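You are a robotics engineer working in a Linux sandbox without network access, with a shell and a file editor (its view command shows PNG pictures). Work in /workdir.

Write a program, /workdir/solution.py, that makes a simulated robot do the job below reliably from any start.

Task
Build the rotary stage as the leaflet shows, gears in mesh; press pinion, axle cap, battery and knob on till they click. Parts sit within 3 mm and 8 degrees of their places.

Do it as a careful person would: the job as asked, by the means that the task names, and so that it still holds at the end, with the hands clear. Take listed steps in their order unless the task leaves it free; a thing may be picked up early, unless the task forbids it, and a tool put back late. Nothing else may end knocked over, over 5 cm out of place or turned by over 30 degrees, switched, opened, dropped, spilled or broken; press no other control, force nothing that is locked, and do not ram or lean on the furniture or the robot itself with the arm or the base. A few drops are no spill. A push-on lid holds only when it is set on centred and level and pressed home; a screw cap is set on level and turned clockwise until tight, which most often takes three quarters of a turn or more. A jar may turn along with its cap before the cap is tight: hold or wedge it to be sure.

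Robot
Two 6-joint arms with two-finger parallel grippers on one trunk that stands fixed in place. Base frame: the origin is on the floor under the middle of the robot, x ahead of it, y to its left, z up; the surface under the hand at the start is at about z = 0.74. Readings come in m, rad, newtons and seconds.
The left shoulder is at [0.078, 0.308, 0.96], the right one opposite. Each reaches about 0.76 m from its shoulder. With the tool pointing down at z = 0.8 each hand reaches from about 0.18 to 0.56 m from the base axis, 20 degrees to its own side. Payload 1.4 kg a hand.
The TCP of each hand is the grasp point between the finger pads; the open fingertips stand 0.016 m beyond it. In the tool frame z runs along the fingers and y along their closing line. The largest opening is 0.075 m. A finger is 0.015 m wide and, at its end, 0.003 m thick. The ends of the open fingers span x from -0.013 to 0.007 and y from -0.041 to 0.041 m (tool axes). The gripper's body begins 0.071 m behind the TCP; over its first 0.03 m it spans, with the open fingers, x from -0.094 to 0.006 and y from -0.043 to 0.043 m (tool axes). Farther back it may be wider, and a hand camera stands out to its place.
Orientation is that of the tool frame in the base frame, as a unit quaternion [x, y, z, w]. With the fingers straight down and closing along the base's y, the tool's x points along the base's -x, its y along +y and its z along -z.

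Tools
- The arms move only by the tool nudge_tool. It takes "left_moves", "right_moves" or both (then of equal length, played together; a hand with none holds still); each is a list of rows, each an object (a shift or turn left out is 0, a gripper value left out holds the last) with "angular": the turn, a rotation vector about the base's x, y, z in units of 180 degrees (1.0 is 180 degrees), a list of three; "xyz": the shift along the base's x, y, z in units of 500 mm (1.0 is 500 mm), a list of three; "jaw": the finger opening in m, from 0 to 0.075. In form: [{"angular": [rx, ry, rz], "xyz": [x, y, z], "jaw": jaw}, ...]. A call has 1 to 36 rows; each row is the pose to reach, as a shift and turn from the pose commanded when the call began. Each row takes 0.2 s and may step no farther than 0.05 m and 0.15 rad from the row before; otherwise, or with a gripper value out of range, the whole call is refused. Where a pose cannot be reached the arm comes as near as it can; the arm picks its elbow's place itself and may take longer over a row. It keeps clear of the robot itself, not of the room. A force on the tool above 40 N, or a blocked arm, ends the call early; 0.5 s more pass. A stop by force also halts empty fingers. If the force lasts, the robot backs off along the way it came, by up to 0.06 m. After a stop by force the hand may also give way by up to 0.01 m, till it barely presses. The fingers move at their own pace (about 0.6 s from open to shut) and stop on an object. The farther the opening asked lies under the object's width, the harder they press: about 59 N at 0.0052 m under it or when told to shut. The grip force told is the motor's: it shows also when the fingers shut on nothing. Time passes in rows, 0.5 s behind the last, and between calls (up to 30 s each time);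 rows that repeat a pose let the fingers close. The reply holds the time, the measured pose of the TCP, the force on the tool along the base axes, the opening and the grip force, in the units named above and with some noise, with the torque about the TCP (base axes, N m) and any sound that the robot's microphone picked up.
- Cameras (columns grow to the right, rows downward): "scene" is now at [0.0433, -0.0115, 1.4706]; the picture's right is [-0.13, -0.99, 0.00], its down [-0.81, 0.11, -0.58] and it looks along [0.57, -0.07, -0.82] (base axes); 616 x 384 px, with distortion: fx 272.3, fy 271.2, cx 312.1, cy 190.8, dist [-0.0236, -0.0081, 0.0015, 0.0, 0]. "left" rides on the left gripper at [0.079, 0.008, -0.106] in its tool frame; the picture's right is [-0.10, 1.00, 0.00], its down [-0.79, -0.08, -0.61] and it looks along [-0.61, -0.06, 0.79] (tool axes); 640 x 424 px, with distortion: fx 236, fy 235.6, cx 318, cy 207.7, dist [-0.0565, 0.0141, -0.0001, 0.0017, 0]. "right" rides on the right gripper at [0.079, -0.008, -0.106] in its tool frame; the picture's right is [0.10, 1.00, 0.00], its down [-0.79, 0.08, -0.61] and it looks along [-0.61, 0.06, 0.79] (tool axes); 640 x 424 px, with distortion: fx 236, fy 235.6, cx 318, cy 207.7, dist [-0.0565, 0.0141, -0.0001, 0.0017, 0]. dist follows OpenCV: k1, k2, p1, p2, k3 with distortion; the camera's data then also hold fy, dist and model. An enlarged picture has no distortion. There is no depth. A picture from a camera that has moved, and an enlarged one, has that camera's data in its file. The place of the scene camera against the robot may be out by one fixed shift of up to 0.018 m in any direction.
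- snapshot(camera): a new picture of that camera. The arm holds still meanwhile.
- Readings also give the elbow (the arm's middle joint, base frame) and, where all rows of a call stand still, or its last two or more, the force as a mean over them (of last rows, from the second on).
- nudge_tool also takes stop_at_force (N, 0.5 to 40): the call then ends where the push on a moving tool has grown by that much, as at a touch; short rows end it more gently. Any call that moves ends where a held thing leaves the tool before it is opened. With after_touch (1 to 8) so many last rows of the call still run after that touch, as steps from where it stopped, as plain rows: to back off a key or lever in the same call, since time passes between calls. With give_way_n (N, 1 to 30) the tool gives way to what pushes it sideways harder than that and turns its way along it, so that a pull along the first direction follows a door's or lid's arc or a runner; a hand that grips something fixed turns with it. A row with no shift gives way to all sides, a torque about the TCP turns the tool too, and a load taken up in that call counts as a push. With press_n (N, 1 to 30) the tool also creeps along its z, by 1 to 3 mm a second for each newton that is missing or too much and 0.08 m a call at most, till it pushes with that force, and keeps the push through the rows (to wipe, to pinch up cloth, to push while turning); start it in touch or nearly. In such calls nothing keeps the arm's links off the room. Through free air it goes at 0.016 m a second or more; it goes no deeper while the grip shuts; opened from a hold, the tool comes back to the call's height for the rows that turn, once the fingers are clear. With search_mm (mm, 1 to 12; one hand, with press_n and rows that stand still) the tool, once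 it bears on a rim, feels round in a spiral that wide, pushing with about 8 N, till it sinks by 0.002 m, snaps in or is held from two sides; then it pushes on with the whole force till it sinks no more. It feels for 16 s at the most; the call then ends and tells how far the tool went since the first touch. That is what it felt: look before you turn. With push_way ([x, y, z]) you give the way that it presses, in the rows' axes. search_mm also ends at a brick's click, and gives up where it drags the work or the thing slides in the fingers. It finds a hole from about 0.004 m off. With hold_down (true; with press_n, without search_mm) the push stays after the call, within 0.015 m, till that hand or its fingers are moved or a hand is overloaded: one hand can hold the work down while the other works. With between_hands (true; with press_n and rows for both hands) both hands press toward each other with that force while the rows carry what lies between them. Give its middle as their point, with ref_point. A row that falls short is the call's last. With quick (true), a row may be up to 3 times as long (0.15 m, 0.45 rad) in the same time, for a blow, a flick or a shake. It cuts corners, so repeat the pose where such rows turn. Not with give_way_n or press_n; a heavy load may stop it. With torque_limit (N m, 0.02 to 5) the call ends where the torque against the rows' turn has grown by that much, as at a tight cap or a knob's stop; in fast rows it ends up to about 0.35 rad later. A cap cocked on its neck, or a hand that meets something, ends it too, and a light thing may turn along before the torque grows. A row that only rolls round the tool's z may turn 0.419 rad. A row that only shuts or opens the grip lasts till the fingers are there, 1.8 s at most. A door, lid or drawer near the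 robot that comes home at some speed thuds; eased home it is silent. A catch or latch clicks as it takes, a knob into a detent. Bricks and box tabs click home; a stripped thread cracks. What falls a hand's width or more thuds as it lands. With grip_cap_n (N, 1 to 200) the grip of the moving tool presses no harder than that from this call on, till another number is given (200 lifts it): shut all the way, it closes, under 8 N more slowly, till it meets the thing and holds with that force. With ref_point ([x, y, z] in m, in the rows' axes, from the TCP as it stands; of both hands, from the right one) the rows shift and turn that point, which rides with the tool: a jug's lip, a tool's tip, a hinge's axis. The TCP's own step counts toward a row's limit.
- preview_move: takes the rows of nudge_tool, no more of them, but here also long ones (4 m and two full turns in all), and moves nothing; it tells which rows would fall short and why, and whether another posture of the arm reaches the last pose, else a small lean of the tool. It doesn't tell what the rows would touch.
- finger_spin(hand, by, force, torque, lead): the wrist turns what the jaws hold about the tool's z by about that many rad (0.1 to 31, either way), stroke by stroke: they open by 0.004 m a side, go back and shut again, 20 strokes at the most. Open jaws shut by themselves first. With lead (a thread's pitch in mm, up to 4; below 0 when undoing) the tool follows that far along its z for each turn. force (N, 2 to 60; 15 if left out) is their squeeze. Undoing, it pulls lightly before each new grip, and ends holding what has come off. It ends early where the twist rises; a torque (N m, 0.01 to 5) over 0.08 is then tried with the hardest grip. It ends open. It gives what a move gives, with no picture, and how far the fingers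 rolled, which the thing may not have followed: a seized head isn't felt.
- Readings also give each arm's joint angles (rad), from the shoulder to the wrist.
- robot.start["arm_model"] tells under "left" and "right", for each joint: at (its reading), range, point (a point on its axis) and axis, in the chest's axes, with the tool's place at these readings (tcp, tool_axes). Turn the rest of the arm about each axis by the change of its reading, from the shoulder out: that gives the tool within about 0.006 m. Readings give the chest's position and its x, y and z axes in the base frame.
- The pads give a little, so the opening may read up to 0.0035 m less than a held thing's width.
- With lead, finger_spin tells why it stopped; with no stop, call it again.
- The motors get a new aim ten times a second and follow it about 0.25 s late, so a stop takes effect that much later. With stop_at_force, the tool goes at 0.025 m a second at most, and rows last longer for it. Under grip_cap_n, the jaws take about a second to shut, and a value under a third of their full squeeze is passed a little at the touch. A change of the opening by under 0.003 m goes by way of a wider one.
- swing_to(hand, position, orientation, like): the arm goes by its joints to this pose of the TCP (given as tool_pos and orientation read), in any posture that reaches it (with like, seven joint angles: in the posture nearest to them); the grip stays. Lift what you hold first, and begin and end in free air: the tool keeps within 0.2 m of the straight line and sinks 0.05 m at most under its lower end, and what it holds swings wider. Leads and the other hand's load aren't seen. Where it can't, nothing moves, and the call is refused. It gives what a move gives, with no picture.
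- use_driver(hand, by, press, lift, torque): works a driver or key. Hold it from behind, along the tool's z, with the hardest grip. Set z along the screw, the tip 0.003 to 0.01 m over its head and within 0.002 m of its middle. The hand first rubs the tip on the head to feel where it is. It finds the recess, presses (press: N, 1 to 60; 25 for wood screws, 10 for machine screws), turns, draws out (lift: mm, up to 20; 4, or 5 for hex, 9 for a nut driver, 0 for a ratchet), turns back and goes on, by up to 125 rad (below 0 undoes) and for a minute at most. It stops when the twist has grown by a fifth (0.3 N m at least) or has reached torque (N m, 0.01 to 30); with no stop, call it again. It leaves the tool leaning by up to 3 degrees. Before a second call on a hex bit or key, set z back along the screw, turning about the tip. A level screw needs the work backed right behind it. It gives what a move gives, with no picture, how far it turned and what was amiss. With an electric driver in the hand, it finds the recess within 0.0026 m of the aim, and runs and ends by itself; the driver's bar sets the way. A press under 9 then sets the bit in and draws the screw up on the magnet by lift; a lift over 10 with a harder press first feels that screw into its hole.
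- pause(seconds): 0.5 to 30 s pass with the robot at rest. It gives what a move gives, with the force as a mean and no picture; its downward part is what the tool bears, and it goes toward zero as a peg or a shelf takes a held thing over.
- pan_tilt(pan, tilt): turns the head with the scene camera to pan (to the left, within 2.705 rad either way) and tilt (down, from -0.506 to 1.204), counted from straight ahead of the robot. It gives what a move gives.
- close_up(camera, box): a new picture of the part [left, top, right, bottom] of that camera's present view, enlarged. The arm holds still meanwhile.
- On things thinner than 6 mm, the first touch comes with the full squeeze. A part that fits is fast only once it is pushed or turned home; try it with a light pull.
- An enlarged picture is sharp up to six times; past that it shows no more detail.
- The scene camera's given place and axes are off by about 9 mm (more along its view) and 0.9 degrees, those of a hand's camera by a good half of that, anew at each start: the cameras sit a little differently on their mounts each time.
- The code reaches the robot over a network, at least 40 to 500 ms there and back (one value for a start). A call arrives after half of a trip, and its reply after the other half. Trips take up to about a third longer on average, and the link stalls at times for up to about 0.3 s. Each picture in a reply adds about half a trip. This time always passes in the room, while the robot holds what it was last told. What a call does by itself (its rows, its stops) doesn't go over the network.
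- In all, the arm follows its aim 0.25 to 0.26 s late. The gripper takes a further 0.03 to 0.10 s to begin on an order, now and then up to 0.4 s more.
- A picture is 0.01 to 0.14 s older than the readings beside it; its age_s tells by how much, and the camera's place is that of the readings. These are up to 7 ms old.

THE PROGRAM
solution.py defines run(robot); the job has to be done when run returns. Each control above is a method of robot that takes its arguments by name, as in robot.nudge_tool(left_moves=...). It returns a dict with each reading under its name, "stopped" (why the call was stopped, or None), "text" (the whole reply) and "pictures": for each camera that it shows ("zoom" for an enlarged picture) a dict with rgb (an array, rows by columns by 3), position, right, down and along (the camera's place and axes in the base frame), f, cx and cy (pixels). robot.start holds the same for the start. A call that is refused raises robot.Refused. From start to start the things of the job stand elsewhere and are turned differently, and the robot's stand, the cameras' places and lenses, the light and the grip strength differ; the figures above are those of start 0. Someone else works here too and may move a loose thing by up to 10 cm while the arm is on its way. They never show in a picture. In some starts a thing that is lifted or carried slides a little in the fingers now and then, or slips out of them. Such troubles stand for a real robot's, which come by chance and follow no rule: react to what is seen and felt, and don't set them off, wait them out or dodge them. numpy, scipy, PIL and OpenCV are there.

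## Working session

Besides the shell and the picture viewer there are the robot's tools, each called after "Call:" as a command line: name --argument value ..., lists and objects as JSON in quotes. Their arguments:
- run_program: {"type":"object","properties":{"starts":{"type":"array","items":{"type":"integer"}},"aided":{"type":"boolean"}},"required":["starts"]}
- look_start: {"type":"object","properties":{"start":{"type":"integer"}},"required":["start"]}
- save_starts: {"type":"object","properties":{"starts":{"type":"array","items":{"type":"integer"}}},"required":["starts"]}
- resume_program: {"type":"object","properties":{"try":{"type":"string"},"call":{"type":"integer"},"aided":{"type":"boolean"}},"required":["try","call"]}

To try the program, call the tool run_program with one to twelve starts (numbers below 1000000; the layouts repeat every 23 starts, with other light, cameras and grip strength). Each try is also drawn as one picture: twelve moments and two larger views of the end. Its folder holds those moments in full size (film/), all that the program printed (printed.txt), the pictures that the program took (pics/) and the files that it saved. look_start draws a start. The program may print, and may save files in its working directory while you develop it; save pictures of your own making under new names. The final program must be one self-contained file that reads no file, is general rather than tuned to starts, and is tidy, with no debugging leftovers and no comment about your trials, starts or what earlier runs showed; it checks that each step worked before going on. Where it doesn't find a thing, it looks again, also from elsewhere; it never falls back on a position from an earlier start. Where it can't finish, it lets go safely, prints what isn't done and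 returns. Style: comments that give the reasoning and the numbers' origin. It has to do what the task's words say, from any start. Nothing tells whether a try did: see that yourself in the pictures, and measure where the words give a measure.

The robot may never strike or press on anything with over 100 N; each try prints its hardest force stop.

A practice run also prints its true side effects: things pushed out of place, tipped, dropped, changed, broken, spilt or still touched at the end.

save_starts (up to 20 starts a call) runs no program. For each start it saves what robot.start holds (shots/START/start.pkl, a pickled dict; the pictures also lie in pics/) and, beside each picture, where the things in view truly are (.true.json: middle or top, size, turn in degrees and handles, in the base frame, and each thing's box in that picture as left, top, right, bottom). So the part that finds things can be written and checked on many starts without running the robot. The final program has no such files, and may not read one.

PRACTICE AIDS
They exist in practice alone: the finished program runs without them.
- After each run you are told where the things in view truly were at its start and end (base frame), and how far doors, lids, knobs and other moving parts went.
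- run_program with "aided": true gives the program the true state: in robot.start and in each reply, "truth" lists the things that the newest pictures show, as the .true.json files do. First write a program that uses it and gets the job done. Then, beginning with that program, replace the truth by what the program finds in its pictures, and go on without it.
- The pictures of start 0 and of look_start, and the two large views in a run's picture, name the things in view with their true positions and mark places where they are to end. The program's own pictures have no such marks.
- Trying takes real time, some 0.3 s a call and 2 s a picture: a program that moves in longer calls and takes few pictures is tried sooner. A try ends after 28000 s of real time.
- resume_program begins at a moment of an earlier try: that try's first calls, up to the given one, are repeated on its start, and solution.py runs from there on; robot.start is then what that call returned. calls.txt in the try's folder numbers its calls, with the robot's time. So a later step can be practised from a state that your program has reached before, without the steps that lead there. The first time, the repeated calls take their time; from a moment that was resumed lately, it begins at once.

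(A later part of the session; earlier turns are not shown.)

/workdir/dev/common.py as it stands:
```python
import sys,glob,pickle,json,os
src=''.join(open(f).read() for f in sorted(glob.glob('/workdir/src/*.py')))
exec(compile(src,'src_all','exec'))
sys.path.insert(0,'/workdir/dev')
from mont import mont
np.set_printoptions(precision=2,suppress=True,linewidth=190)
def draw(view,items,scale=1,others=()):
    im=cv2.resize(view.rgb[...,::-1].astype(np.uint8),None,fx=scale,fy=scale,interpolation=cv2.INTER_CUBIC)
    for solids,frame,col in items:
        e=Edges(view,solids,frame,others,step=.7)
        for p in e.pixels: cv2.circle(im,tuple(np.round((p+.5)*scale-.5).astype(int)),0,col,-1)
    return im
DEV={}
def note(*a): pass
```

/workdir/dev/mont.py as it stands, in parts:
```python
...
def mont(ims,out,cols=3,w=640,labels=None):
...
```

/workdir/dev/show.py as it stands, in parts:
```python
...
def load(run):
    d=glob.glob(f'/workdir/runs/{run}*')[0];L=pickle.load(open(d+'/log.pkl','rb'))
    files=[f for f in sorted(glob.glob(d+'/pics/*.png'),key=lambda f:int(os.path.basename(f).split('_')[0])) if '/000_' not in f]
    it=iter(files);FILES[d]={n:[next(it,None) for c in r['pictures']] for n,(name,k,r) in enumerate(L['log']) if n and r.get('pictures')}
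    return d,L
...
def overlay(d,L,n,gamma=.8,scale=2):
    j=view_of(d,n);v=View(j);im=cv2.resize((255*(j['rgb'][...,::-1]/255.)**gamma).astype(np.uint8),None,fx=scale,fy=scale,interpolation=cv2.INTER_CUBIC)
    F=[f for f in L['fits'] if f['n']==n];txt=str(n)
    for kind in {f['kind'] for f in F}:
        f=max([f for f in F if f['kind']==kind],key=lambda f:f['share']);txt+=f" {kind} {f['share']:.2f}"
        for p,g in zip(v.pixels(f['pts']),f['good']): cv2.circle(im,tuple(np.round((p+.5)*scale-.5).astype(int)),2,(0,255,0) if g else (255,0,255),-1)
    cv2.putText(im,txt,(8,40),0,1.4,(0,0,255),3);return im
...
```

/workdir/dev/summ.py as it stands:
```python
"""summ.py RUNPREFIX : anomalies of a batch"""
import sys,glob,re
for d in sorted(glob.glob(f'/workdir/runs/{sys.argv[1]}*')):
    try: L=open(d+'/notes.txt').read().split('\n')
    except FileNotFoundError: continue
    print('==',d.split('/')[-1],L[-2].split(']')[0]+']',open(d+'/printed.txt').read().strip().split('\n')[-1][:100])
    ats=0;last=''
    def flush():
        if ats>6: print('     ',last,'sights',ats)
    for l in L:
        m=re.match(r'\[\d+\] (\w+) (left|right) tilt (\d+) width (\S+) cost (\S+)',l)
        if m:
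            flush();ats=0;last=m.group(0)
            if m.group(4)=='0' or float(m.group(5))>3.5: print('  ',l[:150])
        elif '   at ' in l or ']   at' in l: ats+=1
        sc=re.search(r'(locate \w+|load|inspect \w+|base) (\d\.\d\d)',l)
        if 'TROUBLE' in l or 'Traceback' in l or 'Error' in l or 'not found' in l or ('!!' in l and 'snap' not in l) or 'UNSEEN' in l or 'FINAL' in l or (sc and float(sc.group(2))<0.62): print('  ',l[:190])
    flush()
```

```bash
cd /workdir; cat >> dev/summ.py <<'E'
    import pickle,numpy as np,math
    try: P=pickle.load(open(d+'/log.pkl','rb'))
    except Exception: continue
    T=[r['truth'] for n,k,r in P['log'] if r.get('pictures') and r.get('truth')]
    if not T: continue
    base=[t for tt in T for t in tt if t['name']=='stage base'];b=base[-1];a=math.radians(b['yaw'])
    R=np.array([[math.cos(a),math.sin(a)],[-math.sin(a),math.cos(a)]])
    S=[('brass bush',0,0,0,0,0),('gear motor',62.53,-2.21,0,0,180),('red pinion',62.53,-2.21,24,7.2,36),('yellow idler gear',46.94,27.1,23.8,15,30),('axle cap',46.94,27.1,34,0,0),('blue drive gear',0,0,24,0,15),*[('roller post',70*math.cos(math.radians(x)),70*math.sin(math.radians(x)),0,0,0) for x in (85,200,312)],('stage battery',-28,-74,0,0,180),('speed knob',79,-79,6,0,0),('stage platter',0,0,39,0,180)]
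    out=[];ph=[]
    for name,x,y,z,yaw,per in S:
        c=next(([t for t in tt if t['name']==name] for tt in T[::-1] if sum(t['name']==name for t in tt)>=(3 if 'post' in name else 1)),[])
        if not c: continue
        off=lambda t:np.r_[R@(1e3*(np.array(t['centre'][:2])-b['centre'][:2]))-(x,y),1e3*t['foot_top_z'][0]-752-z]
        t=min(c,key=lambda t:np.linalg.norm(off(t)));e=np.linalg.norm(off(t));dy=(t['yaw']-b['yaw']-yaw+per/2)%per-per/2 if per else 0
        if per in(36,30,15): ph.append(round(dy))
        if e>2.1 or t['tilt']>1 or (per==180 and abs(dy)>2): out.append(f"{name} {np.round(off(t))} tilt {t['tilt']} yaw {dy:.0f}")
    print('   END',out or 'all seated','phases',ph,'base moved',round(1e3*math.dist(base[0]['centre'],b['centre'])))
E
python3 dev/summ.py 012 | grep "==\|END" | cut -c1-200
```

```text
== 012_start55 [121] gave up on the motor. Not fitted: motor, pinion, idler, cap, gear, post, post, post, battery, knob, 
   END ['gear motor [ 98. -53. -12.] tilt 0 yaw 8', 'red pinion [ 86.  51. -36.] tilt 0 yaw 3', 'yellow idler gear [ 190. -149.  -36.] tilt 0 yaw 11', 'axle cap [-233. -113.  -46.] tilt 0 yaw 0', 'blu
== 012_start57 [475] The rotary stage is built.
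   END all seated phases [-7, -15, 0] base moved 0
== 012_start59 [486] The rotary stage is built.
   END all seated phases [-8, -15, 0] base moved 0
== 012_start60 [441] The rotary stage is built.
   END all seated phases [-7, -15, 2] base moved 0
== 012_start62 [469] The rotary stage is built.
   END all seated phases [-7, 12, 2] base moved 0
== 012_start63 [457] The rotary stage is built.
   END all seated phases [-7, 14, 0] base moved 0
== 012_start64 ] RuntimeError: call cap
   END ['stage battery [140. -58. -12.] tilt 180 yaw 2', 'speed knob [101. -75. -18.] tilt 0 yaw 0', 'stage platter [-225.   55.  -40.] tilt 0 yaw 10'] phases [-7, -15, 0] base moved 0
== 012_start65 [187] gave up on the idler. Not fitted: idler, cap, gear, post, post, post, battery, knob, platter
   END ['yellow idler gear [ 200. -141.  -36.] tilt 0 yaw 6', 'axle cap [  -5. -156.  -46.] tilt 0 yaw 0', 'blue drive gear [305. 120. -36.] tilt 0 yaw -2', 'roller post [-85.  91. -12.] tilt 0 yaw 0'
```

Call:
run_program --starts '[69,74,90,71]' --aided true

```text
start 69: the program ran to its end; ended at 824 s after 581 calls; force stops 0; side effects: none; picture: runs/018_start69/film.png
truly, at the start (base frame, m): roller post middle [0.63, 0.14, 0.764], turned -64.0 degrees; roller post middle [0.622, 0.21, 0.764], turned -38.0 degrees; roller post middle [0.418, 0.05, 0.764], turned 88.0 degrees; brass bush middle [0.471, 0.072, 0.752], turned -160.0 degrees; gear motor middle [0.645, -0.221, 0.756], turned 33.0 degrees; yellow idler gear middle [0.42, -0.473, 0.745], turned -40.0 degrees; blue drive gear middle [0.373, -0.362, 0.752], turned -147.0 degrees; stage platter middle [0.718, 0.006, 0.759], turned -111.0 degrees; red pinion middle [0.352, -0.252, 0.749], turned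 -120.0 degrees; axle cap middle [0.274, -0.094, 0.746], turned -44.0 degrees; stage battery middle [0.255, -0.32, 0.752], turned -20.0 degrees; speed knob middle [0.233, -0.182, 0.748], turned -50.0 degrees; stage base middle [0.469, -0.122, 0.767], turned -135.0 degrees
truly, at the end (base frame, m): roller post middle [0.399, -0.119, 0.776], turned -144.0 degrees; roller post middle [0.499, -0.059, 0.776], turned -78.0 degrees; roller post middle [0.514, -0.176, 0.776], turned -152.0 degrees; brass bush middle [0.469, -0.122, 0.764], turned 91.0 degrees; gear motor middle [0.423, -0.165, 0.768], turned 45.0 degrees; yellow idler gear middle [0.455, -0.175, 0.781], turned 15.0 degrees; blue drive gear middle [0.469, -0.123, 0.788], turned -135.0 degrees; stage platter middle [0.701, -0.001, 0.759], turned -147.0 degrees; red pinion middle [0.423, -0.165, 0.785], turned 153.0 degrees; axle cap middle [0.455, -0.175, 0.792], turned 136.0 degrees; stage battery middle [0.436, -0.05, 0.764], turned 45.0 degrees; speed knob middle [0.357, -0.122, 0.767], turned 136.0 degrees; gelatin box middle [0.016, -0.716, 0.755], turned -127.0 degrees; bouillon box middle [-0.058, -0.642, 0.756], turned -141.0 degrees; beech test block middle [-0.129, -0.571, 0.757], turned -130.0 degrees
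the right camera doesn't find the base; looking again
the fingers met something on their way to the knob; looking again
the right arm falls short of the platter; looking again
no hand can get at the platter; looking again
no hand can get at the platter; looking again
no hand can get at the platter; looking again
no hand can get at the platter; looking again
no hand can get at the platter; looking again
no hand can get at the platter; looking again
no hand can get at the platter; looking again
no hand can get at the platter; looking again
gave up on the platter. Not fitted: platter

start 74: the program ran to its end; ended at 917 s after 591 calls; force stops 0; side effects: none; picture: runs/018_start74/film.png
truly, at the start (base frame, m): roller post middle [0.433, 0.255, 0.764], turned 151.0 degrees; roller post middle [0.436, 0.399, 0.764], turned 91.0 degrees; roller post middle [0.389, 0.183, 0.764], turned -22.0 degrees; brass bush middle [0.393, 0.299, 0.752], turned 139.0 degrees; gear motor middle [0.348, -0.08, 0.756], turned 18.0 degrees; yellow idler gear middle [0.669, -0.199, 0.745], turned -54.0 degrees; blue drive gear middle [0.5, -0.316, 0.752], turned 162.0 degrees; stage platter middle [0.585, 0.275, 0.759], turned -77.0 degrees; red pinion middle [0.397, -0.16, 0.749], turned -106.0 degrees; axle cap middle [0.642, -0.253, 0.746], turned -75.0 degrees; stage battery middle [0.747, -0.264, 0.752], turned 60.0 degrees; speed knob middle [0.587, -0.166, 0.748], turned 141.0 degrees; stage base middle [0.518, 0.045, 0.767], turned -90.0 degrees; platter rest middle [0.585, 0.275, 0.75], turned -87.0 degrees; beech test block middle [0.413, -0.695, 0.757], turned -85.0 degrees; bouillon box middle [0.513, -0.695, 0.756], turned -96.0 degrees
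truly, at the end (base frame, m): roller post middle [0.588, 0.039, 0.776], turned -179.0 degrees; roller post middle [0.494, 0.111, 0.776], turned -168.0 degrees; roller post middle [0.466, -0.001, 0.776], turned -107.0 degrees; brass bush middle [0.518, 0.045, 0.764], turned 137.0 degrees; gear motor middle [0.516, -0.017, 0.768], turned -90.0 degrees; yellow idler gear middle [0.545, -0.001, 0.781], turned -60.0 degrees; blue drive gear middle [0.518, 0.045, 0.788], turned -150.0 degrees; stage platter middle [0.518, 0.046, 0.799], turned -90.0 degrees; red pinion middle [0.516, -0.017, 0.785], turned -54.0 degrees; axle cap middle [0.545, -0.002, 0.792], turned -55.0 degrees; stage battery middle [0.444, 0.073, 0.764], turned 90.0 degrees; speed knob middle [0.439, -0.034, 0.767], turned 113.0 degrees; beech test block middle [0.413, -0.695, 0.757], turned -85.0 degrees; bouillon box middle [0.513, -0.695, 0.756], turned -96.0 degrees
truly, parts that move: brown carton left bottom flap turns from 90 (shut) to 0 (open) degrees: 0 at the start, 0 to 0 on the way, 0 at the end
the post doesn't sit on its seat; looking again
the right camera doesn't show the post where it was; looking again
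the left camera doesn't show the post where it was; looking again
the right camera doesn't show the post where it was; looking again
the left camera doesn't show the post where it was; looking again
the right camera doesn't show the post where it was; looking again
the left camera doesn't show the post where it was; looking again
the right camera doesn't show the post where it was; looking again
The rotary stage is built.

start 90: the program ran to its end; ended at 806 s after 515 calls; force stops 0; side effects: none; picture: runs/018_start90/film.png
truly, at the start (base frame, m): roller post middle [0.533, 0.381, 0.764], turned 15.0 degrees; roller post middle [0.393, 0.218, 0.764], turned 124.0 degrees; roller post middle [0.444, -0.142, 0.764], turned 112.0 degrees; brass bush middle [0.477, 0.279, 0.752], turned -80.0 degrees; gear motor middle [0.53, -0.298, 0.756], turned -13.0 degrees; yellow idler gear middle [0.474, -0.211, 0.745], turned 86.0 degrees; blue drive gear middle [0.752, -0.172, 0.752], turned 12.0 degrees; stage platter middle [0.628, 0.236, 0.759], turned -75.0 degrees; red pinion middle [0.716, -0.009, 0.749], turned 112.0 degrees; axle cap middle [0.405, -0.22, 0.746], turned 156.0 degrees; stage battery middle [0.593, -0.365, 0.752], turned -95.0 degrees; speed knob middle [0.427, 0.133, 0.748], turned -130.0 degrees; platter rest middle [0.628, 0.236, 0.75], turned -85.0 degrees; stage base middle [0.568, -0.005, 0.767], turned -90.0 degrees; beech test block middle [0.463, -0.745, 0.757], turned -85.0 degrees
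truly, at the end (base frame, m): roller post middle [0.516, -0.052, 0.776], turned -126.0 degrees; roller post middle [0.544, 0.061, 0.776], turned -157.0 degrees; roller post middle [0.638, -0.011, 0.776], turned 43.0 degrees; brass bush middle [0.568, -0.005, 0.764], turned -40.0 degrees; gear motor middle [0.566, -0.068, 0.768], turned -90.0 degrees; yellow idler gear middle [0.595, -0.051, 0.781], turned 0.0 degrees; blue drive gear middle [0.568, -0.005, 0.788], turned -15.0 degrees; stage platter middle [0.569, -0.005, 0.799], turned -91.0 degrees; axle cap middle [0.595, -0.052, 0.792], turned 67.0 degrees; stage battery middle [0.494, 0.023, 0.764], turned 90.0 degrees; speed knob middle [0.489, -0.084, 0.767], turned 142.0 degrees; beech test block middle [0.463, -0.745, 0.757], turned -85.0 degrees; bouillon box middle [0.563, -0.745, 0.756], turned -96.0 degrees
The rotary stage is built.

start 71: the program ran to its end; ended at 883 s after 478 calls; force stops 0; side effects: none; picture: runs/018_start71/film.png
truly, at the start (base frame, m): roller post middle [0.284, 0.302, 0.764], turned -125.0 degrees; roller post middle [0.477, 0.398, 0.764], turned -80.0 degrees; roller post middle [0.382, 0.182, 0.764], turned 64.0 degrees; brass bush middle [0.369, 0.294, 0.752], turned 88.0 degrees; gear motor middle [0.322, 0.073, 0.756], turned 1.0 degrees; yellow idler gear middle [0.64, -0.388, 0.745], turned -28.0 degrees; blue drive gear middle [0.553, -0.188, 0.752], turned 53.0 degrees; stage platter middle [0.523, 0.222, 0.759], turned -98.0 degrees; red pinion middle [0.38, -0.212, 0.749], turned 106.0 degrees; axle cap middle [0.337, -0.078, 0.746], turned -145.0 degrees; stage battery middle [0.69, -0.292, 0.752], turned 109.0 degrees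; speed knob middle [0.467, -0.225, 0.748], turned 99.0 degrees; platter rest middle [0.523, 0.222, 0.75], turned -108.0 degrees; stage base middle [0.468, -0.005, 0.767], turned -90.0 degrees; beech test block middle [0.363, -0.745, 0.757], turned -85.0 degrees; bouillon box middle [0.463, -0.745, 0.756], turned -96.0 degrees
truly, at the end (base frame, m): roller post middle [0.444, 0.061, 0.776], turned 75.0 degrees; roller post middle [0.416, -0.051, 0.776], turned 60.0 degrees; roller post middle [0.538, -0.011, 0.776], turned -6.0 degrees; brass bush middle [0.468, -0.005, 0.764], turned 68.0 degrees; gear motor middle [0.466, -0.068, 0.768], turned -90.0 degrees; yellow idler gear middle [0.496, -0.052, 0.781], turned 0.0 degrees; blue drive gear middle [0.468, -0.005, 0.788], turned 75.0 degrees; stage platter middle [0.468, -0.004, 0.799], turned -90.0 degrees; red pinion middle [0.466, -0.068, 0.785], turned 54.0 degrees; axle cap middle [0.495, -0.052, 0.792], turned -103.0 degrees; stage battery middle [0.394, 0.023, 0.765], turned 90.0 degrees; speed knob middle [0.389, -0.084, 0.767], turned -41.0 degrees; beech test block middle [0.363, -0.745, 0.757], turned -85.0 degrees; bouillon box middle [0.463, -0.745, 0.756], turned -96.0 degrees
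the right camera doesn't show the battery where it was; looking again
The rotary stage is built.
```

```bash
cd /workdir; python3 dev/summ.py 018
```

```text
== 018_start69 [581] gave up on the platter. Not fitted: platter
      [29] bush right tilt 20 width 18 cost 0.9 sights 7
   [97]    !! nudge_tool stopped in row 4 (right hand): the force on the tool changed by as much as was asked; the commanded pose now lies on the row's line, as far along as the tool got
      [64] motor right tilt 33 width 26 cost 2.3 sights 11
      [301] post left tilt 38 width 20 cost 1.0 sights 8
   [393]   inspect pinion 0.00 0.0 [-0.  0. -0.] [  0.   0. -18.]
   [393]   inspect idler 0.00 0.0 [-0.  0. -0.] [  0.   0. -15.]
      [363] battery right tilt 0 width 21 cost 0.0 sights 7
   [415]   base 0.58 249.0 [-0.1 -0.2 -0.3  1.1  3.3  1.6]
   [415]   at [ 1.2 -2.3 34.9] turn [-0.1  0.5 -0.3] F [-1.1  0.2  1.3] w 20.0 UNSEEN 
   [415] TROUBLE the right camera doesn't find the base 
   [443] TROUBLE the fingers met something on their way to the knob 
   [487]   inspect idler 0.00 0.0 [-0.  0. -0.] [  0.  -0. -15.]
      [454] knob right tilt 14 width 21 cost 0.2 sights 7
   [494] platter right tilt 45 width 0 cost 8.2 goal [ 18.1 -38.4   0. ] 2 angles [ 27.5  72.8  40.3  19.1  -2.  101. ]
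   [505] TROUBLE the right arm falls short of the platter 
   [513] platter right tilt 45 width 0 cost 8.4 goal [ 18.  -38.4   0. ] 2 angles [  19.    73.9   38.2   20.4    4.  -103. ]
   [516] platter right tilt 45 width 0 cost 9.6 goal [ 18.  -38.4   0. ] 2 angles [  19.1   74.2   38.2   20.1    3.9 -103. ]
   [539] TROUBLE no hand can get at the platter 
   [545] TROUBLE no hand can get at the platter 
   [551] TROUBLE no hand can get at the platter 
   [557] TROUBLE no hand can get at the platter 
   [563] TROUBLE no hand can get at the platter 
   [569] TROUBLE no hand can get at the platter 
   [575] TROUBLE no hand can get at the platter 
   [581] TROUBLE no hand can get at the platter 
   END ['stage platter [-250.   78.  -40.] tilt 0 yaw -12'] phases [-7, -15, 0] base moved 0
== 018_start71 [478] The rotary stage is built.
      [62] motor right tilt 27 width 36 cost 0.5 sights 8
   [283]   inspect pinion 0.00 0.0 [-0.  0. -0.] [  0.   0. -18.]
   [283]   inspect idler 0.00 0.0 [-0.  0. -0.] [  0.   0. -15.]
      [256] post left tilt 0 width 20 cost 0.0 sights 7
   [322] battery right tilt 38 width 0 cost 5.6 goal [   4.3 -119.9    0. ] 8 angles [  -3.5   67.1   48.5   26.6    4.1 -100.9]
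   [325]   locate battery 0.31 moved [  4.6 -20.9   0.6] yaw 20.5 lean 1
   [325] TROUBLE the right camera doesn't show the battery where it was 
   [333] battery right tilt 30 width 0 cost 5.0 goal [ 10.  -89.4   0. ] 6 angles [ 9.8 64.9 46.5 38.6 -1.  86.8]
   [336] battery right tilt 30 width 0 cost 5.0 goal [ 10.  -89.4   0. ] 6 angles [   0.6   63.3   50.8   36.1    3.5 -100.3]
   [402]    !! nudge_tool stopped in row 4 (right hand): the force on the tool changed by as much as was asked; the commanded pose now lies on the row's line, as far along as the tool got
   [408]    !! nudge_tool heard: pop
   [410]   inspect pinion 0.00 0.0 [ 0.  0. -0.] [ -0.  -0. -18.]
   [410]   inspect idler 0.00 0.0 [ 0.  0. -0.] [ -0.  -0. -15.]
      [367] battery right tilt 0 width 21 cost 0.0 sights 13
      [417] knob right tilt 0 width 21 cost 0.0 sights 7
   [478]   inspect pinion 0.00 0.0 [-0. -0. -0.] [  0.   0. -18.]
   END all seated phases [-7, -15, 0] base moved 0
== 018_start74 [591] The rotary stage is built.
      [30] bush left tilt 20 width 18 cost 0.8 sights 7
      [97] pinion right tilt 27 width 34.8 cost 0.5 sights 7
   [286]   inspect pinion 0.00 0.0 [ 0. -0.  0.] [  0.  -0. -18.]
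   [286]   inspect idler 0.00 0.0 [-0. -0.  0.] [  0.   0. -15.]
   [307]   base 0.47 223.5 [  0.   -0.6  -1.6 -22.5  -3.6   4.4]
   [307]   at [-2.1 -0.7 17.7] turn [-0.5  0.9  0.3] F [ 6.2 -4.3 -0.9] w 18.5 UNSEEN 
   [322]   inspect post 0.21 20.0 [-0.3 -0.2 -1. ] [ 0.7 -1.1 -0. ]
   [322] TROUBLE the post doesn't sit on its seat 
      [292] post left tilt 10 width 20 cost 0.3 sights 8
   [330] post right tilt 39 width 20 cost 7.3 goal [ 123.5 -154.3   -2. ] lean 90 angles [ 34.2  46.7  81.8  17.4  -4.5 -19.3]
   [335]   locate post 0.60 moved [-0.8 -9.6 -4.3] yaw -0.0 lean 1
   [337]   locate post 0.51 moved [ 0.8 -1.4 -4.7] yaw -0.0 lean 2
   [337] TROUBLE the right camera doesn't show the post where it was 
   [345] post left tilt 39 width 20 cost 7.3 goal [ -33.5 -154.3   -2. ] lean 90 angles [-43.2  61.5  48.9  57.5  36.1  47.6]
   [348]   locate post 0.59 moved [-3.3  1.2  6.2] yaw 117.1 lean 90
   [348] post left tilt 38 width 20 cost 6.5 goal [ -33.5 -154.3   -2. ] lean 90 angles [-41.6  54.4  63.1  43.7  31.6  50.8]
   [350]   locate post 0.51 moved [-7.5  9.1 18.3] yaw 106.0 lean 90
   [350] TROUBLE the left camera doesn't show the post where it was 
   [358] post right tilt 39 width 20 cost 8.3 goal [ -56.5 -175.7   -2. ] lean 90 angles [ 34.2  46.6  81.8  17.4  -4.6 -19.4]
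   [363]   locate post 0.54 moved [ -0.8 -10.2   4.4] yaw -0.0 lean 1
   [363] TROUBLE the right camera doesn't show the post where it was 
   [371] post left tilt 39 width 20 cost 8.8 goal [ -33.5 -154.3   -2. ] lean 90 angles [-43.2  61.5  48.9  57.5  36.1  47.6]
   [374]   locate post 0.58 moved [-2.   1.   3.8] yaw 104.2 lean 90
   [374] post left tilt 38 width 20 cost 8.5 goal [ -33.5 -154.3   -2. ] lean 90 angles [-41.5  54.   63.7  42.9  31.2  49.9]
   [376]   locate post 0.54 moved [-3.5 -2.   6.8] yaw 117.9 lean 90
   [376] TROUBLE the left camera doesn't show the post where it was 
   [384] post right tilt 39 width 20 cost 9.4 goal [ -56.5 -175.7   -2. ] lean 90 angles [ 34.2  46.6  81.8  17.4  -4.5 -19.4]
   [389]   locate post 0.25 moved [  2.6 -12.4   0.3] yaw -0.0 lean 0
   [389] TROUBLE the right camera doesn't show the post where it was 
   [397] post right tilt 39 width 20 cost 9.5 goal [ -56.5 -175.7   -2. ] lean 90 angles [ 34.2  46.6  81.8  17.4  -4.5 -19.3]
   [405]   locate post 0.38 moved [ -8.3 -12.9  -0.7] yaw 0.0 lean 0
   [405] TROUBLE the left camera doesn't show the post where it was 
   [413] post right tilt 39 width 20 cost 9.5 goal [ -56.5 -175.7   -2. ] lean 90 angles [ 34.2  46.6  81.8  17.4  -4.5 -19.4]
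   [418]   locate post 0.00 moved [0. 0. 0.] yaw -0.0 lean 0
   [418] TROUBLE the right camera doesn't show the post where it was 
   [426] post right tilt 39 width 20 cost 10.3 goal [ -56.5 -175.7   -2. ] lean 90 angles [ 34.2  46.6  81.8  17.4  -4.5 -19.4]
   [450]    !! nudge_tool stopped in row 4 (left hand): the force on the tool changed by as much as was asked; the commanded pose now lies on the row's line, as far along as the tool got
   [461] battery right tilt 58 width 0 cost 7.6 goal [   9.7 -164.7    0. ] 11 angles [   4.5   80.7   34.3   14.6  -22.2 -102.4]
   [522]   inspect idler 0.00 0.0 [-0.  0. -0.] [  0.   0. -15.]
      [488] battery right tilt 33 width 21 cost 0.7 sights 9
   [552]   inspect pinion 0.00 0.0 [-0. -0. -0.] [  0.   0. -18.]
   [591]   inspect pinion 0.00 0.0 [ 0. -0.  0.] [ -0.  -0. -18.]
      [559] platter left tilt 27 width 34.2 cost 0.5 sights 8
   END all seated phases [-7, -15, 0] base moved 0
== 018_start90 [515] The rotary stage is built.
      [64] motor right tilt 27 width 36 cost 0.5 sights 11
   [108] pinion right tilt 45 width 0 cost 8.6 goal [133.2 -68.9   0. ] 9 angles [ 20.3  81.   24.9  26.6   3.5 -98.4]
   [137] pinion right tilt 52 width 0 cost 8.1 goal [132.9 -69.6   0. ] 9 angles [ 19.8  78.9  32.9  13.7   4.2 -83.8]
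   [262] gear right tilt 53 width 32 cost 3.8 goal [ 0.  0. 24.] lean 0 angles [10.9 77.  29.7 17.6  0.4  3.2]
      [326] post left tilt 20 width 20 cost 0.3 sights 7
   [393] battery right tilt 30 width 0 cost 4.7 goal [ -2.8 -29.9   0. ] 2 angles [-6.6 53.4 63.2 30.7  0.2  4. ]
   [449]   inspect pinion 0.00 0.0 [-0.  0.  0.] [  0.  -0. -18.]
   [449]   inspect idler 0.00 0.0 [-0.  0.  0.] [  0.   0. -15.]
   [515]   inspect pinion 0.00 0.0 [-0. -0.  0.] [ -0.   0. -18.]
   END all seated phases [-8, -15, 0] base moved 0
```

```bash
cd /workdir; awk -F'[][]' '$2>=292 && $2<=336' runs/018_start74/notes.txt | cut -c1-220; cd dev; python3 show.py 018_start74 3 600 305 307 309 317 322 335
```

```text
[292] post left tilt 10 width 20 cost 0.3 goal [ 46.8 -52.    0. ] lean 0 angles [ -30.4   33.   101.9   46.4    9.4 -101.3]
[295]   locate post 1.00 moved [ 1.2 -1.7 -0.8] yaw 0.0 lean 0
[297]   locate post 0.99 moved [-0.5  0.5  0.5] yaw 0.0 lean 0
[299]   locate post 0.99 moved [ 1.5 -0.1  0.2] yaw 0.0 lean 0
[299]   miss [-0.7 -0.5 -0.2] push 1.3
[300]   gripped 18.5 53.0
[304]   load 0.86 slid [ 1.3  0.1 10.5] turn [-0.7 18.3 -1.8]
[305]   at [-3.4  4.8 22.4] turn [14.4 11.1  1.5] F [ 1.2 -2.1 -0.5] w 18.5  
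[305]       truth-est [ 2.6 -3.8 10.6] tilt 0 yaw 57.0
[307]   base 0.47 223.5 [  0.   -0.6  -1.6 -22.5  -3.6   4.4]
[307]   at [-2.1 -0.7 17.7] turn [-0.5  0.9  0.3] F [ 6.2 -4.3 -0.9] w 18.5 UNSEEN 
[307]       truth-est [ 4.3 22.7 27.3] tilt 17 yaw 56.0
[309]   at [-0.2  6.6 16.7] turn [ 1.4 -0.5  0.3] F [-5.1  4.   0. ] w 18.5  
[309]       truth-est [-4.6  4.4  8.3] tilt 17 yaw 55.0
[311]   at [-0.1  2.5 13.8] turn [ 0.1  0.1 -0. ] F [ 4.6 -3.  -0.4] w 18.5  
[311]       truth-est [-4.7  4.5  6.2] tilt 18 yaw 55.0
[313]   at [-2.8 -3.7  8.5] turn [-1.1  0.4  0. ] F [ 4.2 -3.7 -1.1] w 18.5  
[313]       truth-est [-4.1  5.7  6.5] tilt 19 yaw 55.0
[315]   at [3.5 2.1 9.2] turn [ 0.2 -0.5 -0.1] F [-4.1  3.4 -0.5] w 18.5  
[315]       truth-est [-4.4  4.9  6.8] tilt 18 yaw 55.0
[317]   at [3.  1.2 5.2] turn [-0.  -0.3 -0.2] F [-2.2  0.1 -0.2] w 18.5  
[317]       truth-est [-4.8  4.8  6.8] tilt 18 yaw 55.0
[319]   at [ 1.8 -0.3 -1.1] turn [-0.4 -0.1 -0.2] F [-4.3  3.3  0.7] w 18.5  
[319]       truth-est [-4.6  5.3  7.1] tilt 18 yaw 55.0
[322]   inspect pinion 0.89 288.0 [ 0.  -0.   0.1] [ 0.1  0.5 -0. ]
[322]       truth-est [-0.5  0.2  0. ] tilt 0 yaw 36.0
[322]   inspect idler 0.91 209.0 [-0.   0.6  0.2] [0.3 0.4 0.2]
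[322]       truth-est [-0.9 -0.1  0.2] tilt 0 yaw 30.0
[322]   inspect post 0.21 20.0 [-0.3 -0.2 -1. ] [ 0.7 -1.1 -0. ]
[322]       truth-est [-4.8  6.   1. ] tilt 25 yaw 52.0
[322] TROUBLE the post doesn't sit on its seat 
[330]    postures [(0.82, 90), (0.25, 0), (0.92, 90), (0.8, 91), (0.86, 40), (0.27, 0)]
[330]   survey post [ 48.4 -57.6  10.2] yaw 105 lean 90
[330] post right tilt 39 width 20 cost 7.3 goal [ 123.5 -154.3   -2. ] lean 90 angles [ 34.2  46.7  81.8  17.4  -4.5 -19.3]
[333]    postures [(0.54, 90), (0.63, 0), (0.47, 90), (0.66, 15), (0.43, 77), (0.72, 1)]
[333]   locate post 0.72 moved [  3.4 -14.2  11.4] yaw -0.0 lean 1
[333] post right tilt 27 width 20 cost 1.4 goal [ 46.8 -52.    0. ] lean 0 angles [ 35.6  52.7  58.3  47.6  -7.  -12. ]
[335]   locate post 0.60 moved [-0.8 -9.6 -4.3] yaw -0.0 lean 1
```

View /workdir/pics/m.png

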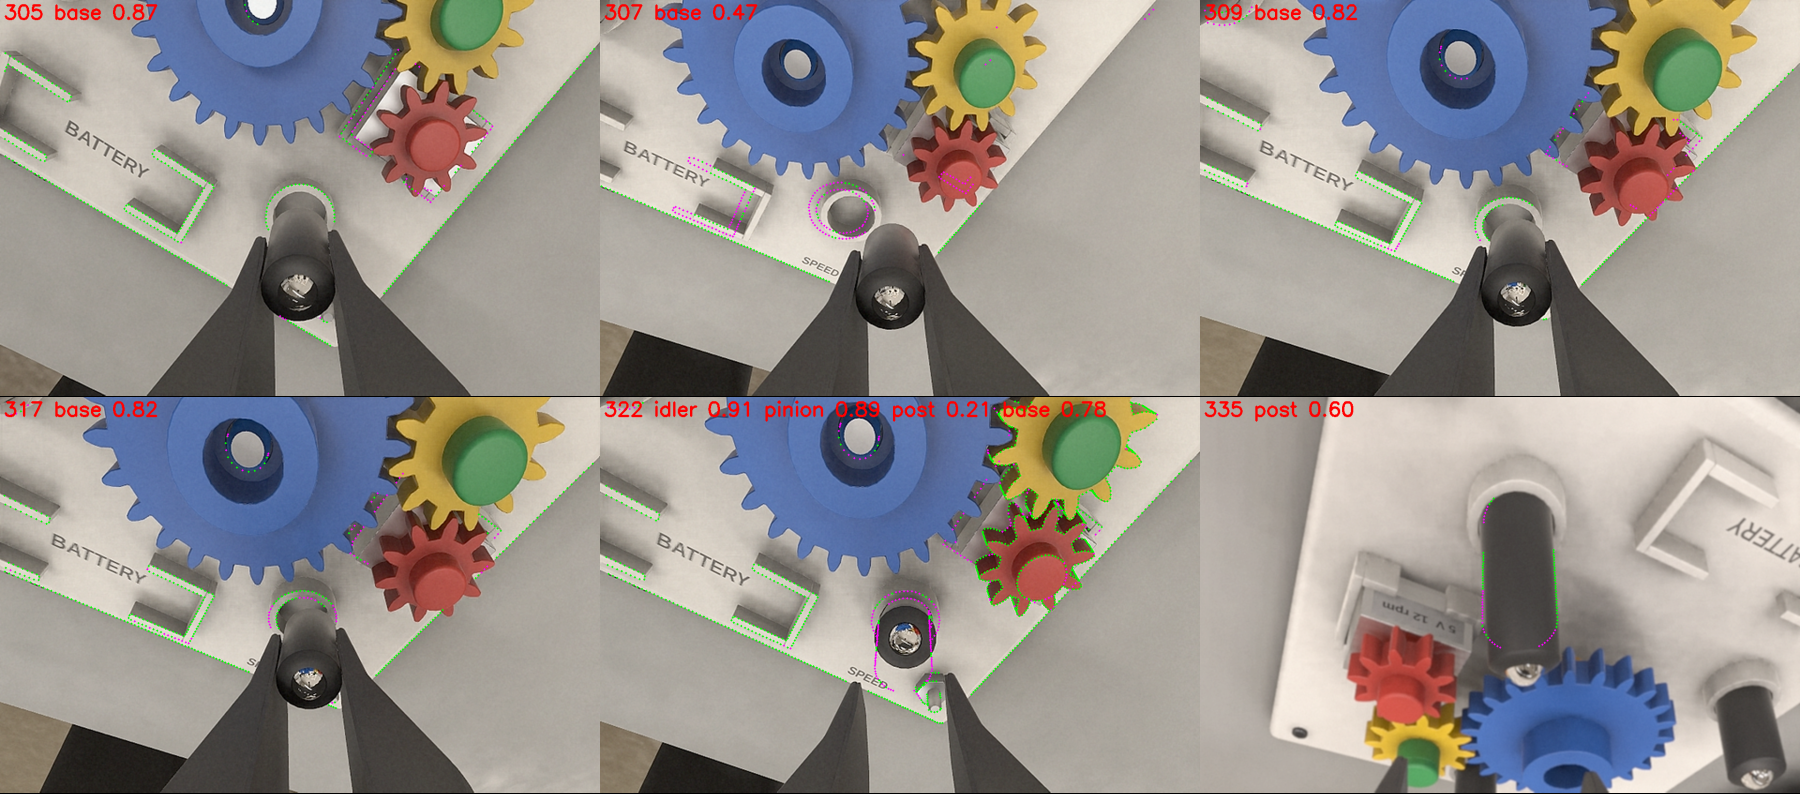

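```bash
cd /workdir/dev; python3 - <<'E'
from show import *
d,L=load('018_start74')
mont([overlay(d,L,n) for n in (303,304,330,333)],'/workdir/pics/m1.png',2,760)
E
```

```text
(no output)
```

View /workdir/pics/m1.png

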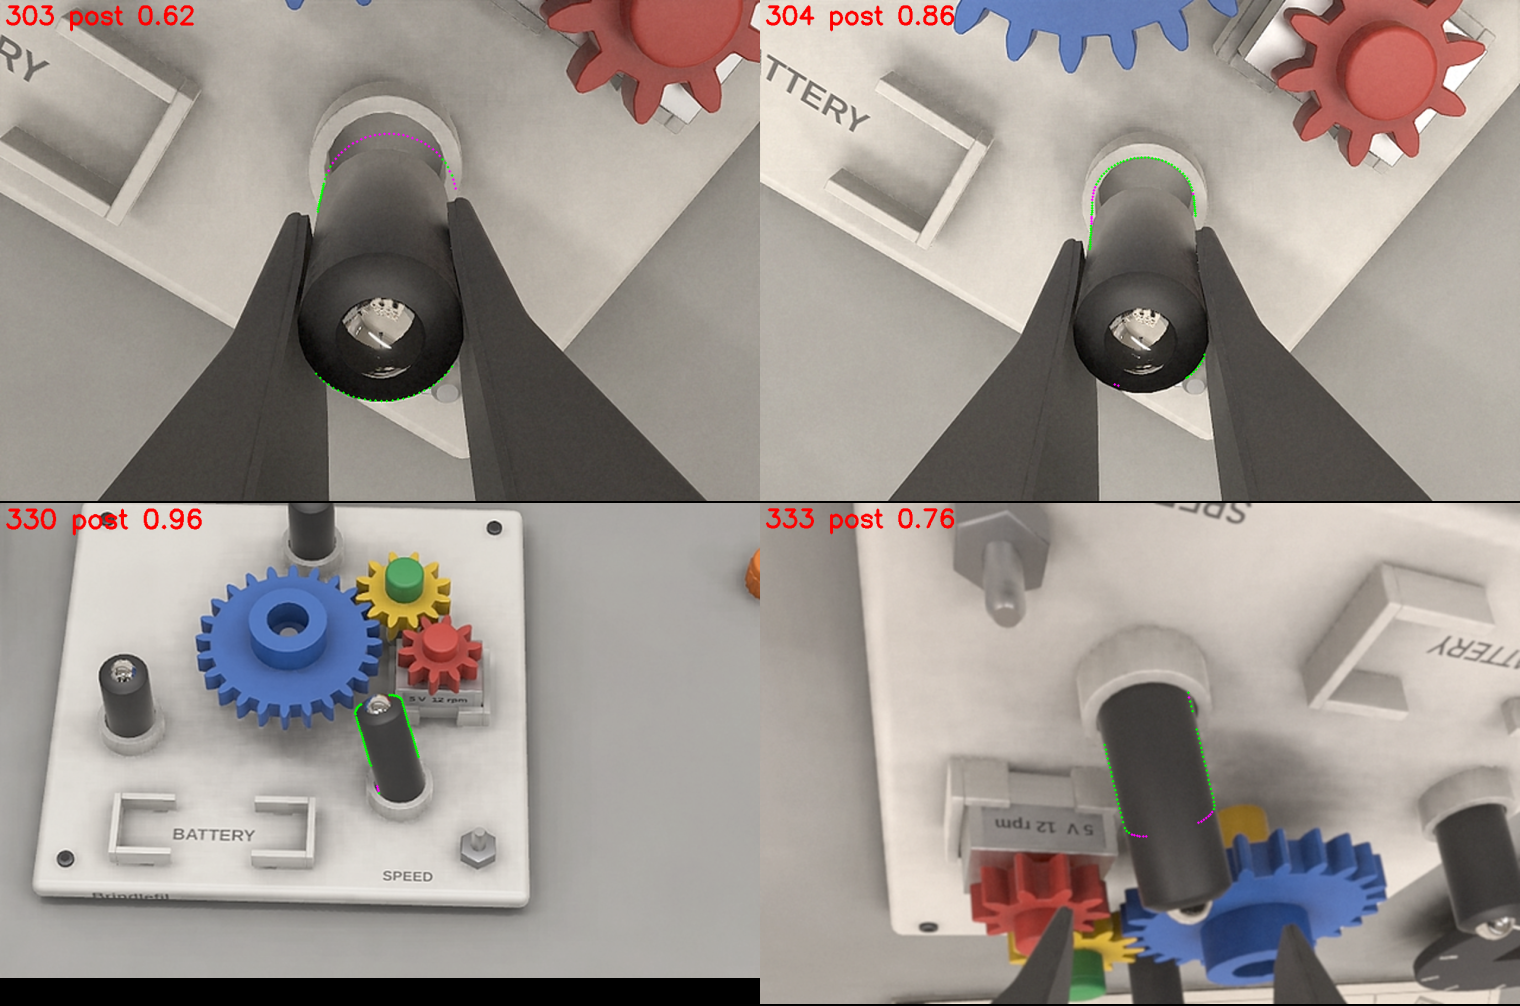

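```bash
cd /workdir; awk -F'[][]' '$2>=410 && $2<=539' runs/018_start69/notes.txt | grep -v "truth-est\|  at \|inspect\|press" | cut -c1-180; awk -F'[][]' '$2>=378 && $2<=410' runs/018_start71/notes.txt | grep -v "inspect" | cut -c1-180;  cd dev; python3 - <<'E'
from show import *
d,L=load('018_start69');A=[overlay(d,L,n) for n in (415,442)]
d,L=load('018_start71');A+=[overlay(d,L,n) for n in (325,)]
mont(A,'/workdir/pics/m.png',3,620)
E
```

```text
[410]   gripped 20.0 58.0
[414]   load 0.97 slid [ 0.7  0.1 -1. ] turn [0.2 0.3 0.1]
[415]   base 0.58 249.0 [-0.1 -0.2 -0.3  1.1  3.3  1.6]
[415] TROUBLE the right camera doesn't find the base 
[418]   load 0.94 slid [-0.3 -0.1  0.4] turn [0.3 0.1 0.1]
[434]    postures [(0.78, 180), (0.95, 1), (0.53, 90), (0.75, 180), (0.88, 0), (0.7, 178)]
[434] knob right tilt 20 width 21 cost 0.3 goal [ 79. -79.   6.] lean 0 angles [  9.3  22.6 130.7  33.1  17.5 -65.3]
[437]    postures [(0.8, 0), (0.77, 0), (0.45, 90), (0.53, 180), (0.85, 4), (0.88, 14)]
[437]   locate knob 0.88 moved [2.8 0.3 9.7] yaw -1.3 lean 14
[437] knob right tilt 28 width 21 cost 1.8 goal [ 79. -79.   6.] lean 0 angles [ 46.2  40.4 102.2  60.3 -12.3  -9.5]
[440]   locate knob 0.74 moved [ -4.    3.6 -11.2] yaw -0.5 lean 14
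[442]   locate knob 0.73 moved [ 0.  -0.7  2.2] yaw -0.3 lean 13
[443] TROUBLE the fingers met something on their way to the knob 
[451]    postures [(0.78, 180), (0.95, 1), (0.52, 90), (0.75, 180), (0.88, 0), (0.7, 178)]
[451] knob right tilt 20 width 21 cost 0.3 goal [ 79. -79.   6.] lean 0 angles [  9.3  22.6 130.7  33.1  17.5 -65.3]
[454]    postures [(0.69, 0), (0.67, 0), (0.41, 90), (0.62, 180), (0.78, 6), (0.78, 6)]
[454]   locate knob 0.78 moved [ 2.3 -1.4 10.6] yaw 0.0 lean 6
[454] knob right tilt 14 width 21 cost 0.2 goal [ 79. -79.   6.] lean 0 angles [ 14.7  18.1 129.2  37.2  12.2 -61.2]
[456]   locate knob 0.84 moved [  1.9   2.1 -11.5] yaw 0.1 lean 6
[458]   locate knob 0.76 moved [-0.8  1.2 -3.1] yaw 0.3 lean 7
[460]   locate knob 0.68 moved [-0.4  0.6  0.2] yaw 0.2 lean 7
[460]   miss [0.8 0.4 0.7] push 3.8
[461]   gripped 20.0 58.3
[466]   load 0.78 slid [-0.5  0.6  0.7] turn [-0.7 -2.  -0.3]
[467]   base 0.68 315.0 [ 0.3 -0.2 -0.2 -0.6  4.3  2.4]
[483]    !! nudge_tool heard: snap
[494] platter right tilt 45 width 0 cost 8.2 goal [ 18.1 -38.4   0. ] 2 angles [ 27.5  72.8  40.3  19.1  -2.  101. ]
[497]   locate platter 0.99 moved [-1.4 -4.4 -1.6] yaw 24.4 lean 1
[499]   locate platter 0.97 moved [-1.5 -2.7  1. ] yaw 24.6 lean 0
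[501]   locate platter 0.96 moved [ 0.7  0.5 -0.5] yaw 24.6 lean 1
[501]   miss [ 3.2 -0.1 -2.2] push 1.0
[503]   locate platter 0.97 moved [0.2 1.3 0.7] yaw 24.4 lean 0
[503]   miss [-0.8  1.4  2.8] push -0.9
[505]   locate platter 0.96 moved [ 0.3  0.2 -0.9] yaw 24.4 lean 1
[505]   miss [ 3.3 -0.1 -5.5] push -0.1
[505] TROUBLE the right arm falls short of the platter 
[513]    postures [(0.95, 0), (0.92, 0), (0.92, 0), (0.82, 0), (0.82, 0)]
[513] platter right tilt 45 width 0 cost 8.4 goal [ 18.  -38.4   0. ] 2 angles [  19.    73.9   38.2   20.4    4.  -103. ]
[516]    postures [(0.99, 1), (0.96, 1), (0.96, 1), (0.86, 1), (0.86, 1)]
[516]   locate platter 0.99 moved [ 1.4  1.9 -2.5] yaw 24.0 lean 1
[516] platter right tilt 45 width 0 cost 9.6 goal [ 18.  -38.4   0. ] 2 angles [  19.1   74.2   38.2   20.1    3.9 -103. ]
[518]   locate platter 0.95 moved [ 0.4 -0.   0.2] yaw 24.2 lean 1
[520]   locate platter 0.94 moved [0.7 1.9 0.4] yaw 24.0 lean 1
[522]   locate platter 0.95 moved [-0.  -0.  -0.1] yaw 24.1 lean 1
[522]   miss [-0.5  0.7  0.9] push 1.2
[529]   touched [-6.  -2.   5.5] [-4.3  1.9  2. ]
[530]   dragged [ 4.6 -0.8  6.4] [-11.5   8.8  -0.5]
[539]    postures [(0.97, 0), (0.94, 0), (0.94, 0), (0.84, 0), (0.84, 0)]
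[539]   survey platter [-250.8   78.7    7.9] yaw -12 lean 0
[539] TROUBLE no hand can get at the platter 
[378]   load 0.82 slid [-0.2  1.2  0.2] turn [-2.6  0.8 -0.5]
[379]   at [ 0.6  1.8 35.5] turn [-2.7 -1.   0.6] F [-0.9 -0.6  0.7] w 20.5  
[379]       truth-est [ 0.4  1.2 -1.5] tilt 1 yaw -179.0
[381]   base 0.74 273.0 [-0.1  0.2 -0.2  1.1  3.2  0.4]
[381]   at [ 4.5  1.9 13.1] turn [-0.1 -0.3 -0.6] F [ 3.6  3.9 -1.2] w 20.1  
[381]       truth-est [-0.5  1.1 -4.1] tilt 3 yaw -180.0
[383]   at [ 1.3  1.5 13.1] turn [ 0.1 -0.  -0.4] F [ 5.1  4.6 -1.8] w 20.1  
[383]       truth-est [ 0.7  0.5 -4.1] tilt 3 yaw -180.0
[385]   at [-0.4  2.8 14.5] turn [ 0.3  0.3 -0.1] F [-2.6 -3.9 -0.6] w 20.1  
[385]       truth-est [ 0.4  0.2 -4.5] tilt 4 yaw -180.0
[387]   at [ 1.2  1.3 12.4] turn [ 0.3  0.  -0. ] F [1.7 2.1 1.2] w 20.1  
[387]       truth-est [-0.2  0.7 -4.4] tilt 3 yaw -180.0
[389]   at [ 1.1  1.1 12. ] turn [ 0.4 -0.2  0.1] F [-2.8 -2.   6.2] w 20.1  
[389]       truth-est [-0.1  0.9 -4. ] tilt 3 yaw -179.0
[391]   at [ 1.   1.1 11.9] turn [ 0.5 -0.3  0.1] F [-4.2 -3.8  4. ] w 20.1  
[391]       truth-est [-0.   0.9 -3.9] tilt 3 yaw -179.0
[393]   at [ 0.7  1.  11.2] turn [ 1.2 -1.   0.1] F [-3.1 -3.4  5.1] w 20.1  
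[393]       truth-est [ 0.3  1.  -3.2] tilt 4 yaw -179.0
[395]   at [ 0.5  0.4 11.2] turn [ 1.3 -0.8  0.3] F [-3.4 -4.5  3.5] w 20.1  
[395]       truth-est [ 0.5  0.6 -3.2] tilt 4 yaw -179.0
[397]   at [ 0.5 -0.2 11.1] turn [ 1.  -1.1  0.4] F [-3.3 -3.9  2.3] w 20.1  
[397]       truth-est [ 0.5  0.2 -3.1] tilt 4 yaw -179.0
[399]   at [ 0.5 -0.2 11.1] turn [ 1.  -1.1  0.4] F [-2.9 -1.7  7.1] w 20.1  
[399]       truth-est [ 0.5  0.2 -3.1] tilt 4 yaw -179.0
[401]   at [-0.5 -1.3  6.2] turn [ 0.5 -0.5 -0.1] F [-3.9 -4.9  0.3] w 20.1  
[401]       truth-est [ 0.5  0.3 -3.2] tilt 3 yaw -180.0
[402]    !! nudge_tool stopped in row 4 (right hand): the force on the tool changed by as much as was asked; the commanded pose now lies on the row's line, as far along as the tool
[403]   at [-0.4 -1.2  3.4] turn [ 0.9 -0.7 -0.2] F [-2.9 -3.9  1.3] w 20.1  stopped in row 4 (right hand): the force on the tool changed by as much as was asked; the commanded pos
[403]       truth-est [ 0.4  1.2 -3.4] tilt 3 yaw -180.0
[404]   press [-1.  -2.   4.9] 
[405]   press [-2.4 -1.9  8.8] 
[406]    !! nudge_tool heard: snap
[406]   press [ 3.8  4.2 15.6] heard: snap
[408]    !! nudge_tool heard: pop
[410]       truth-est [0.5 0.2 0. ] tilt 0 yaw 144.0
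[410]       truth-est [ 0.1 -0.1  0.2] tilt 0 yaw 90.0
[410]       truth-est [-0.  0.  1.] tilt 0 yaw -180.0
```

View /workdir/pics/m.png

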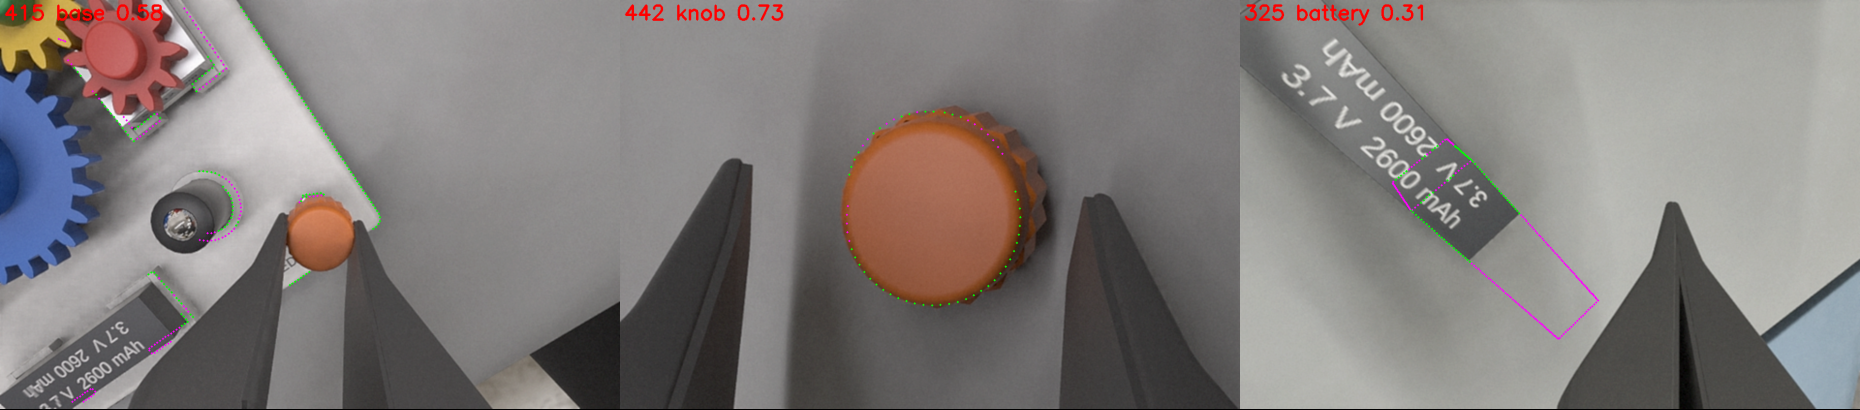

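```bash
cd /workdir/dev; python3 - <<'E'
import pickle,numpy as np
L=pickle.load(open('/workdir/runs/018_start71/log.pkl','rb'))['log']
for n in range(403,411):
    name,k,r=L[n]
    if name=='nudge_tool': print(n,len(k['right_moves']),np.round(500*np.array(k['right_moves'][-1]['xyz']),1),k['right_moves'][-1].get('jaw'),r['right_tool_pos'],r['right_ft_force'],r['right_wrist_torque'],r['right_grip_width'],r.get('heard'))
E
grep -l "pop" ../runs/*/notes.txt; grep -h "heard" ../runs/*/notes.txt | sed 's/.*heard: //' | cut -c1-30 | sort | uniq -c
```

```text
404 4 [ 0.  0. -4.] None [0.3912, 0.0254, 0.7861] [-1.0, -2.0, 4.9] [-0.14, 0.05, -0.06] 0.0201 None
405 4 [ 0.  0. -4.] None [0.3916, 0.0248, 0.7851] [-2.4, -1.9, 8.8] [-0.17, 0.05, 0.01] 0.0201 None
406 4 [ 0.  0. -4.] None [0.3913, 0.0248, 0.7841] [3.8, 4.2, 15.6] [-0.21, 0.55, -0.11] 0.0201 snap
407 3 [-0.  -0.1  9.4] None [0.3917, 0.0251, 0.7858] [-3.9, -2.4, 1.0] [-0.37, 0.24, -0.02] 0.0201 None
408 2 [0. 0. 0.] 0.027 [0.3917, 0.0254, 0.7863] [0.3, -0.1, -0.2] [0.02, 0.0, 0.0] 0.0271 pop
409 4 [-0.1 -0.1 20.8] None [0.391, 0.0259, 0.8016] [-1.1, -0.4, -0.9] [-0.04, -0.04, 0.0] 0.0271 None
../runs/018_start71/notes.txt
      1 pop
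     69 snap
      3 snap / stopped in row 3 (right
      2 snap / stopped in row 4 (left 
      7 snap / stopped in row 4 (right
```

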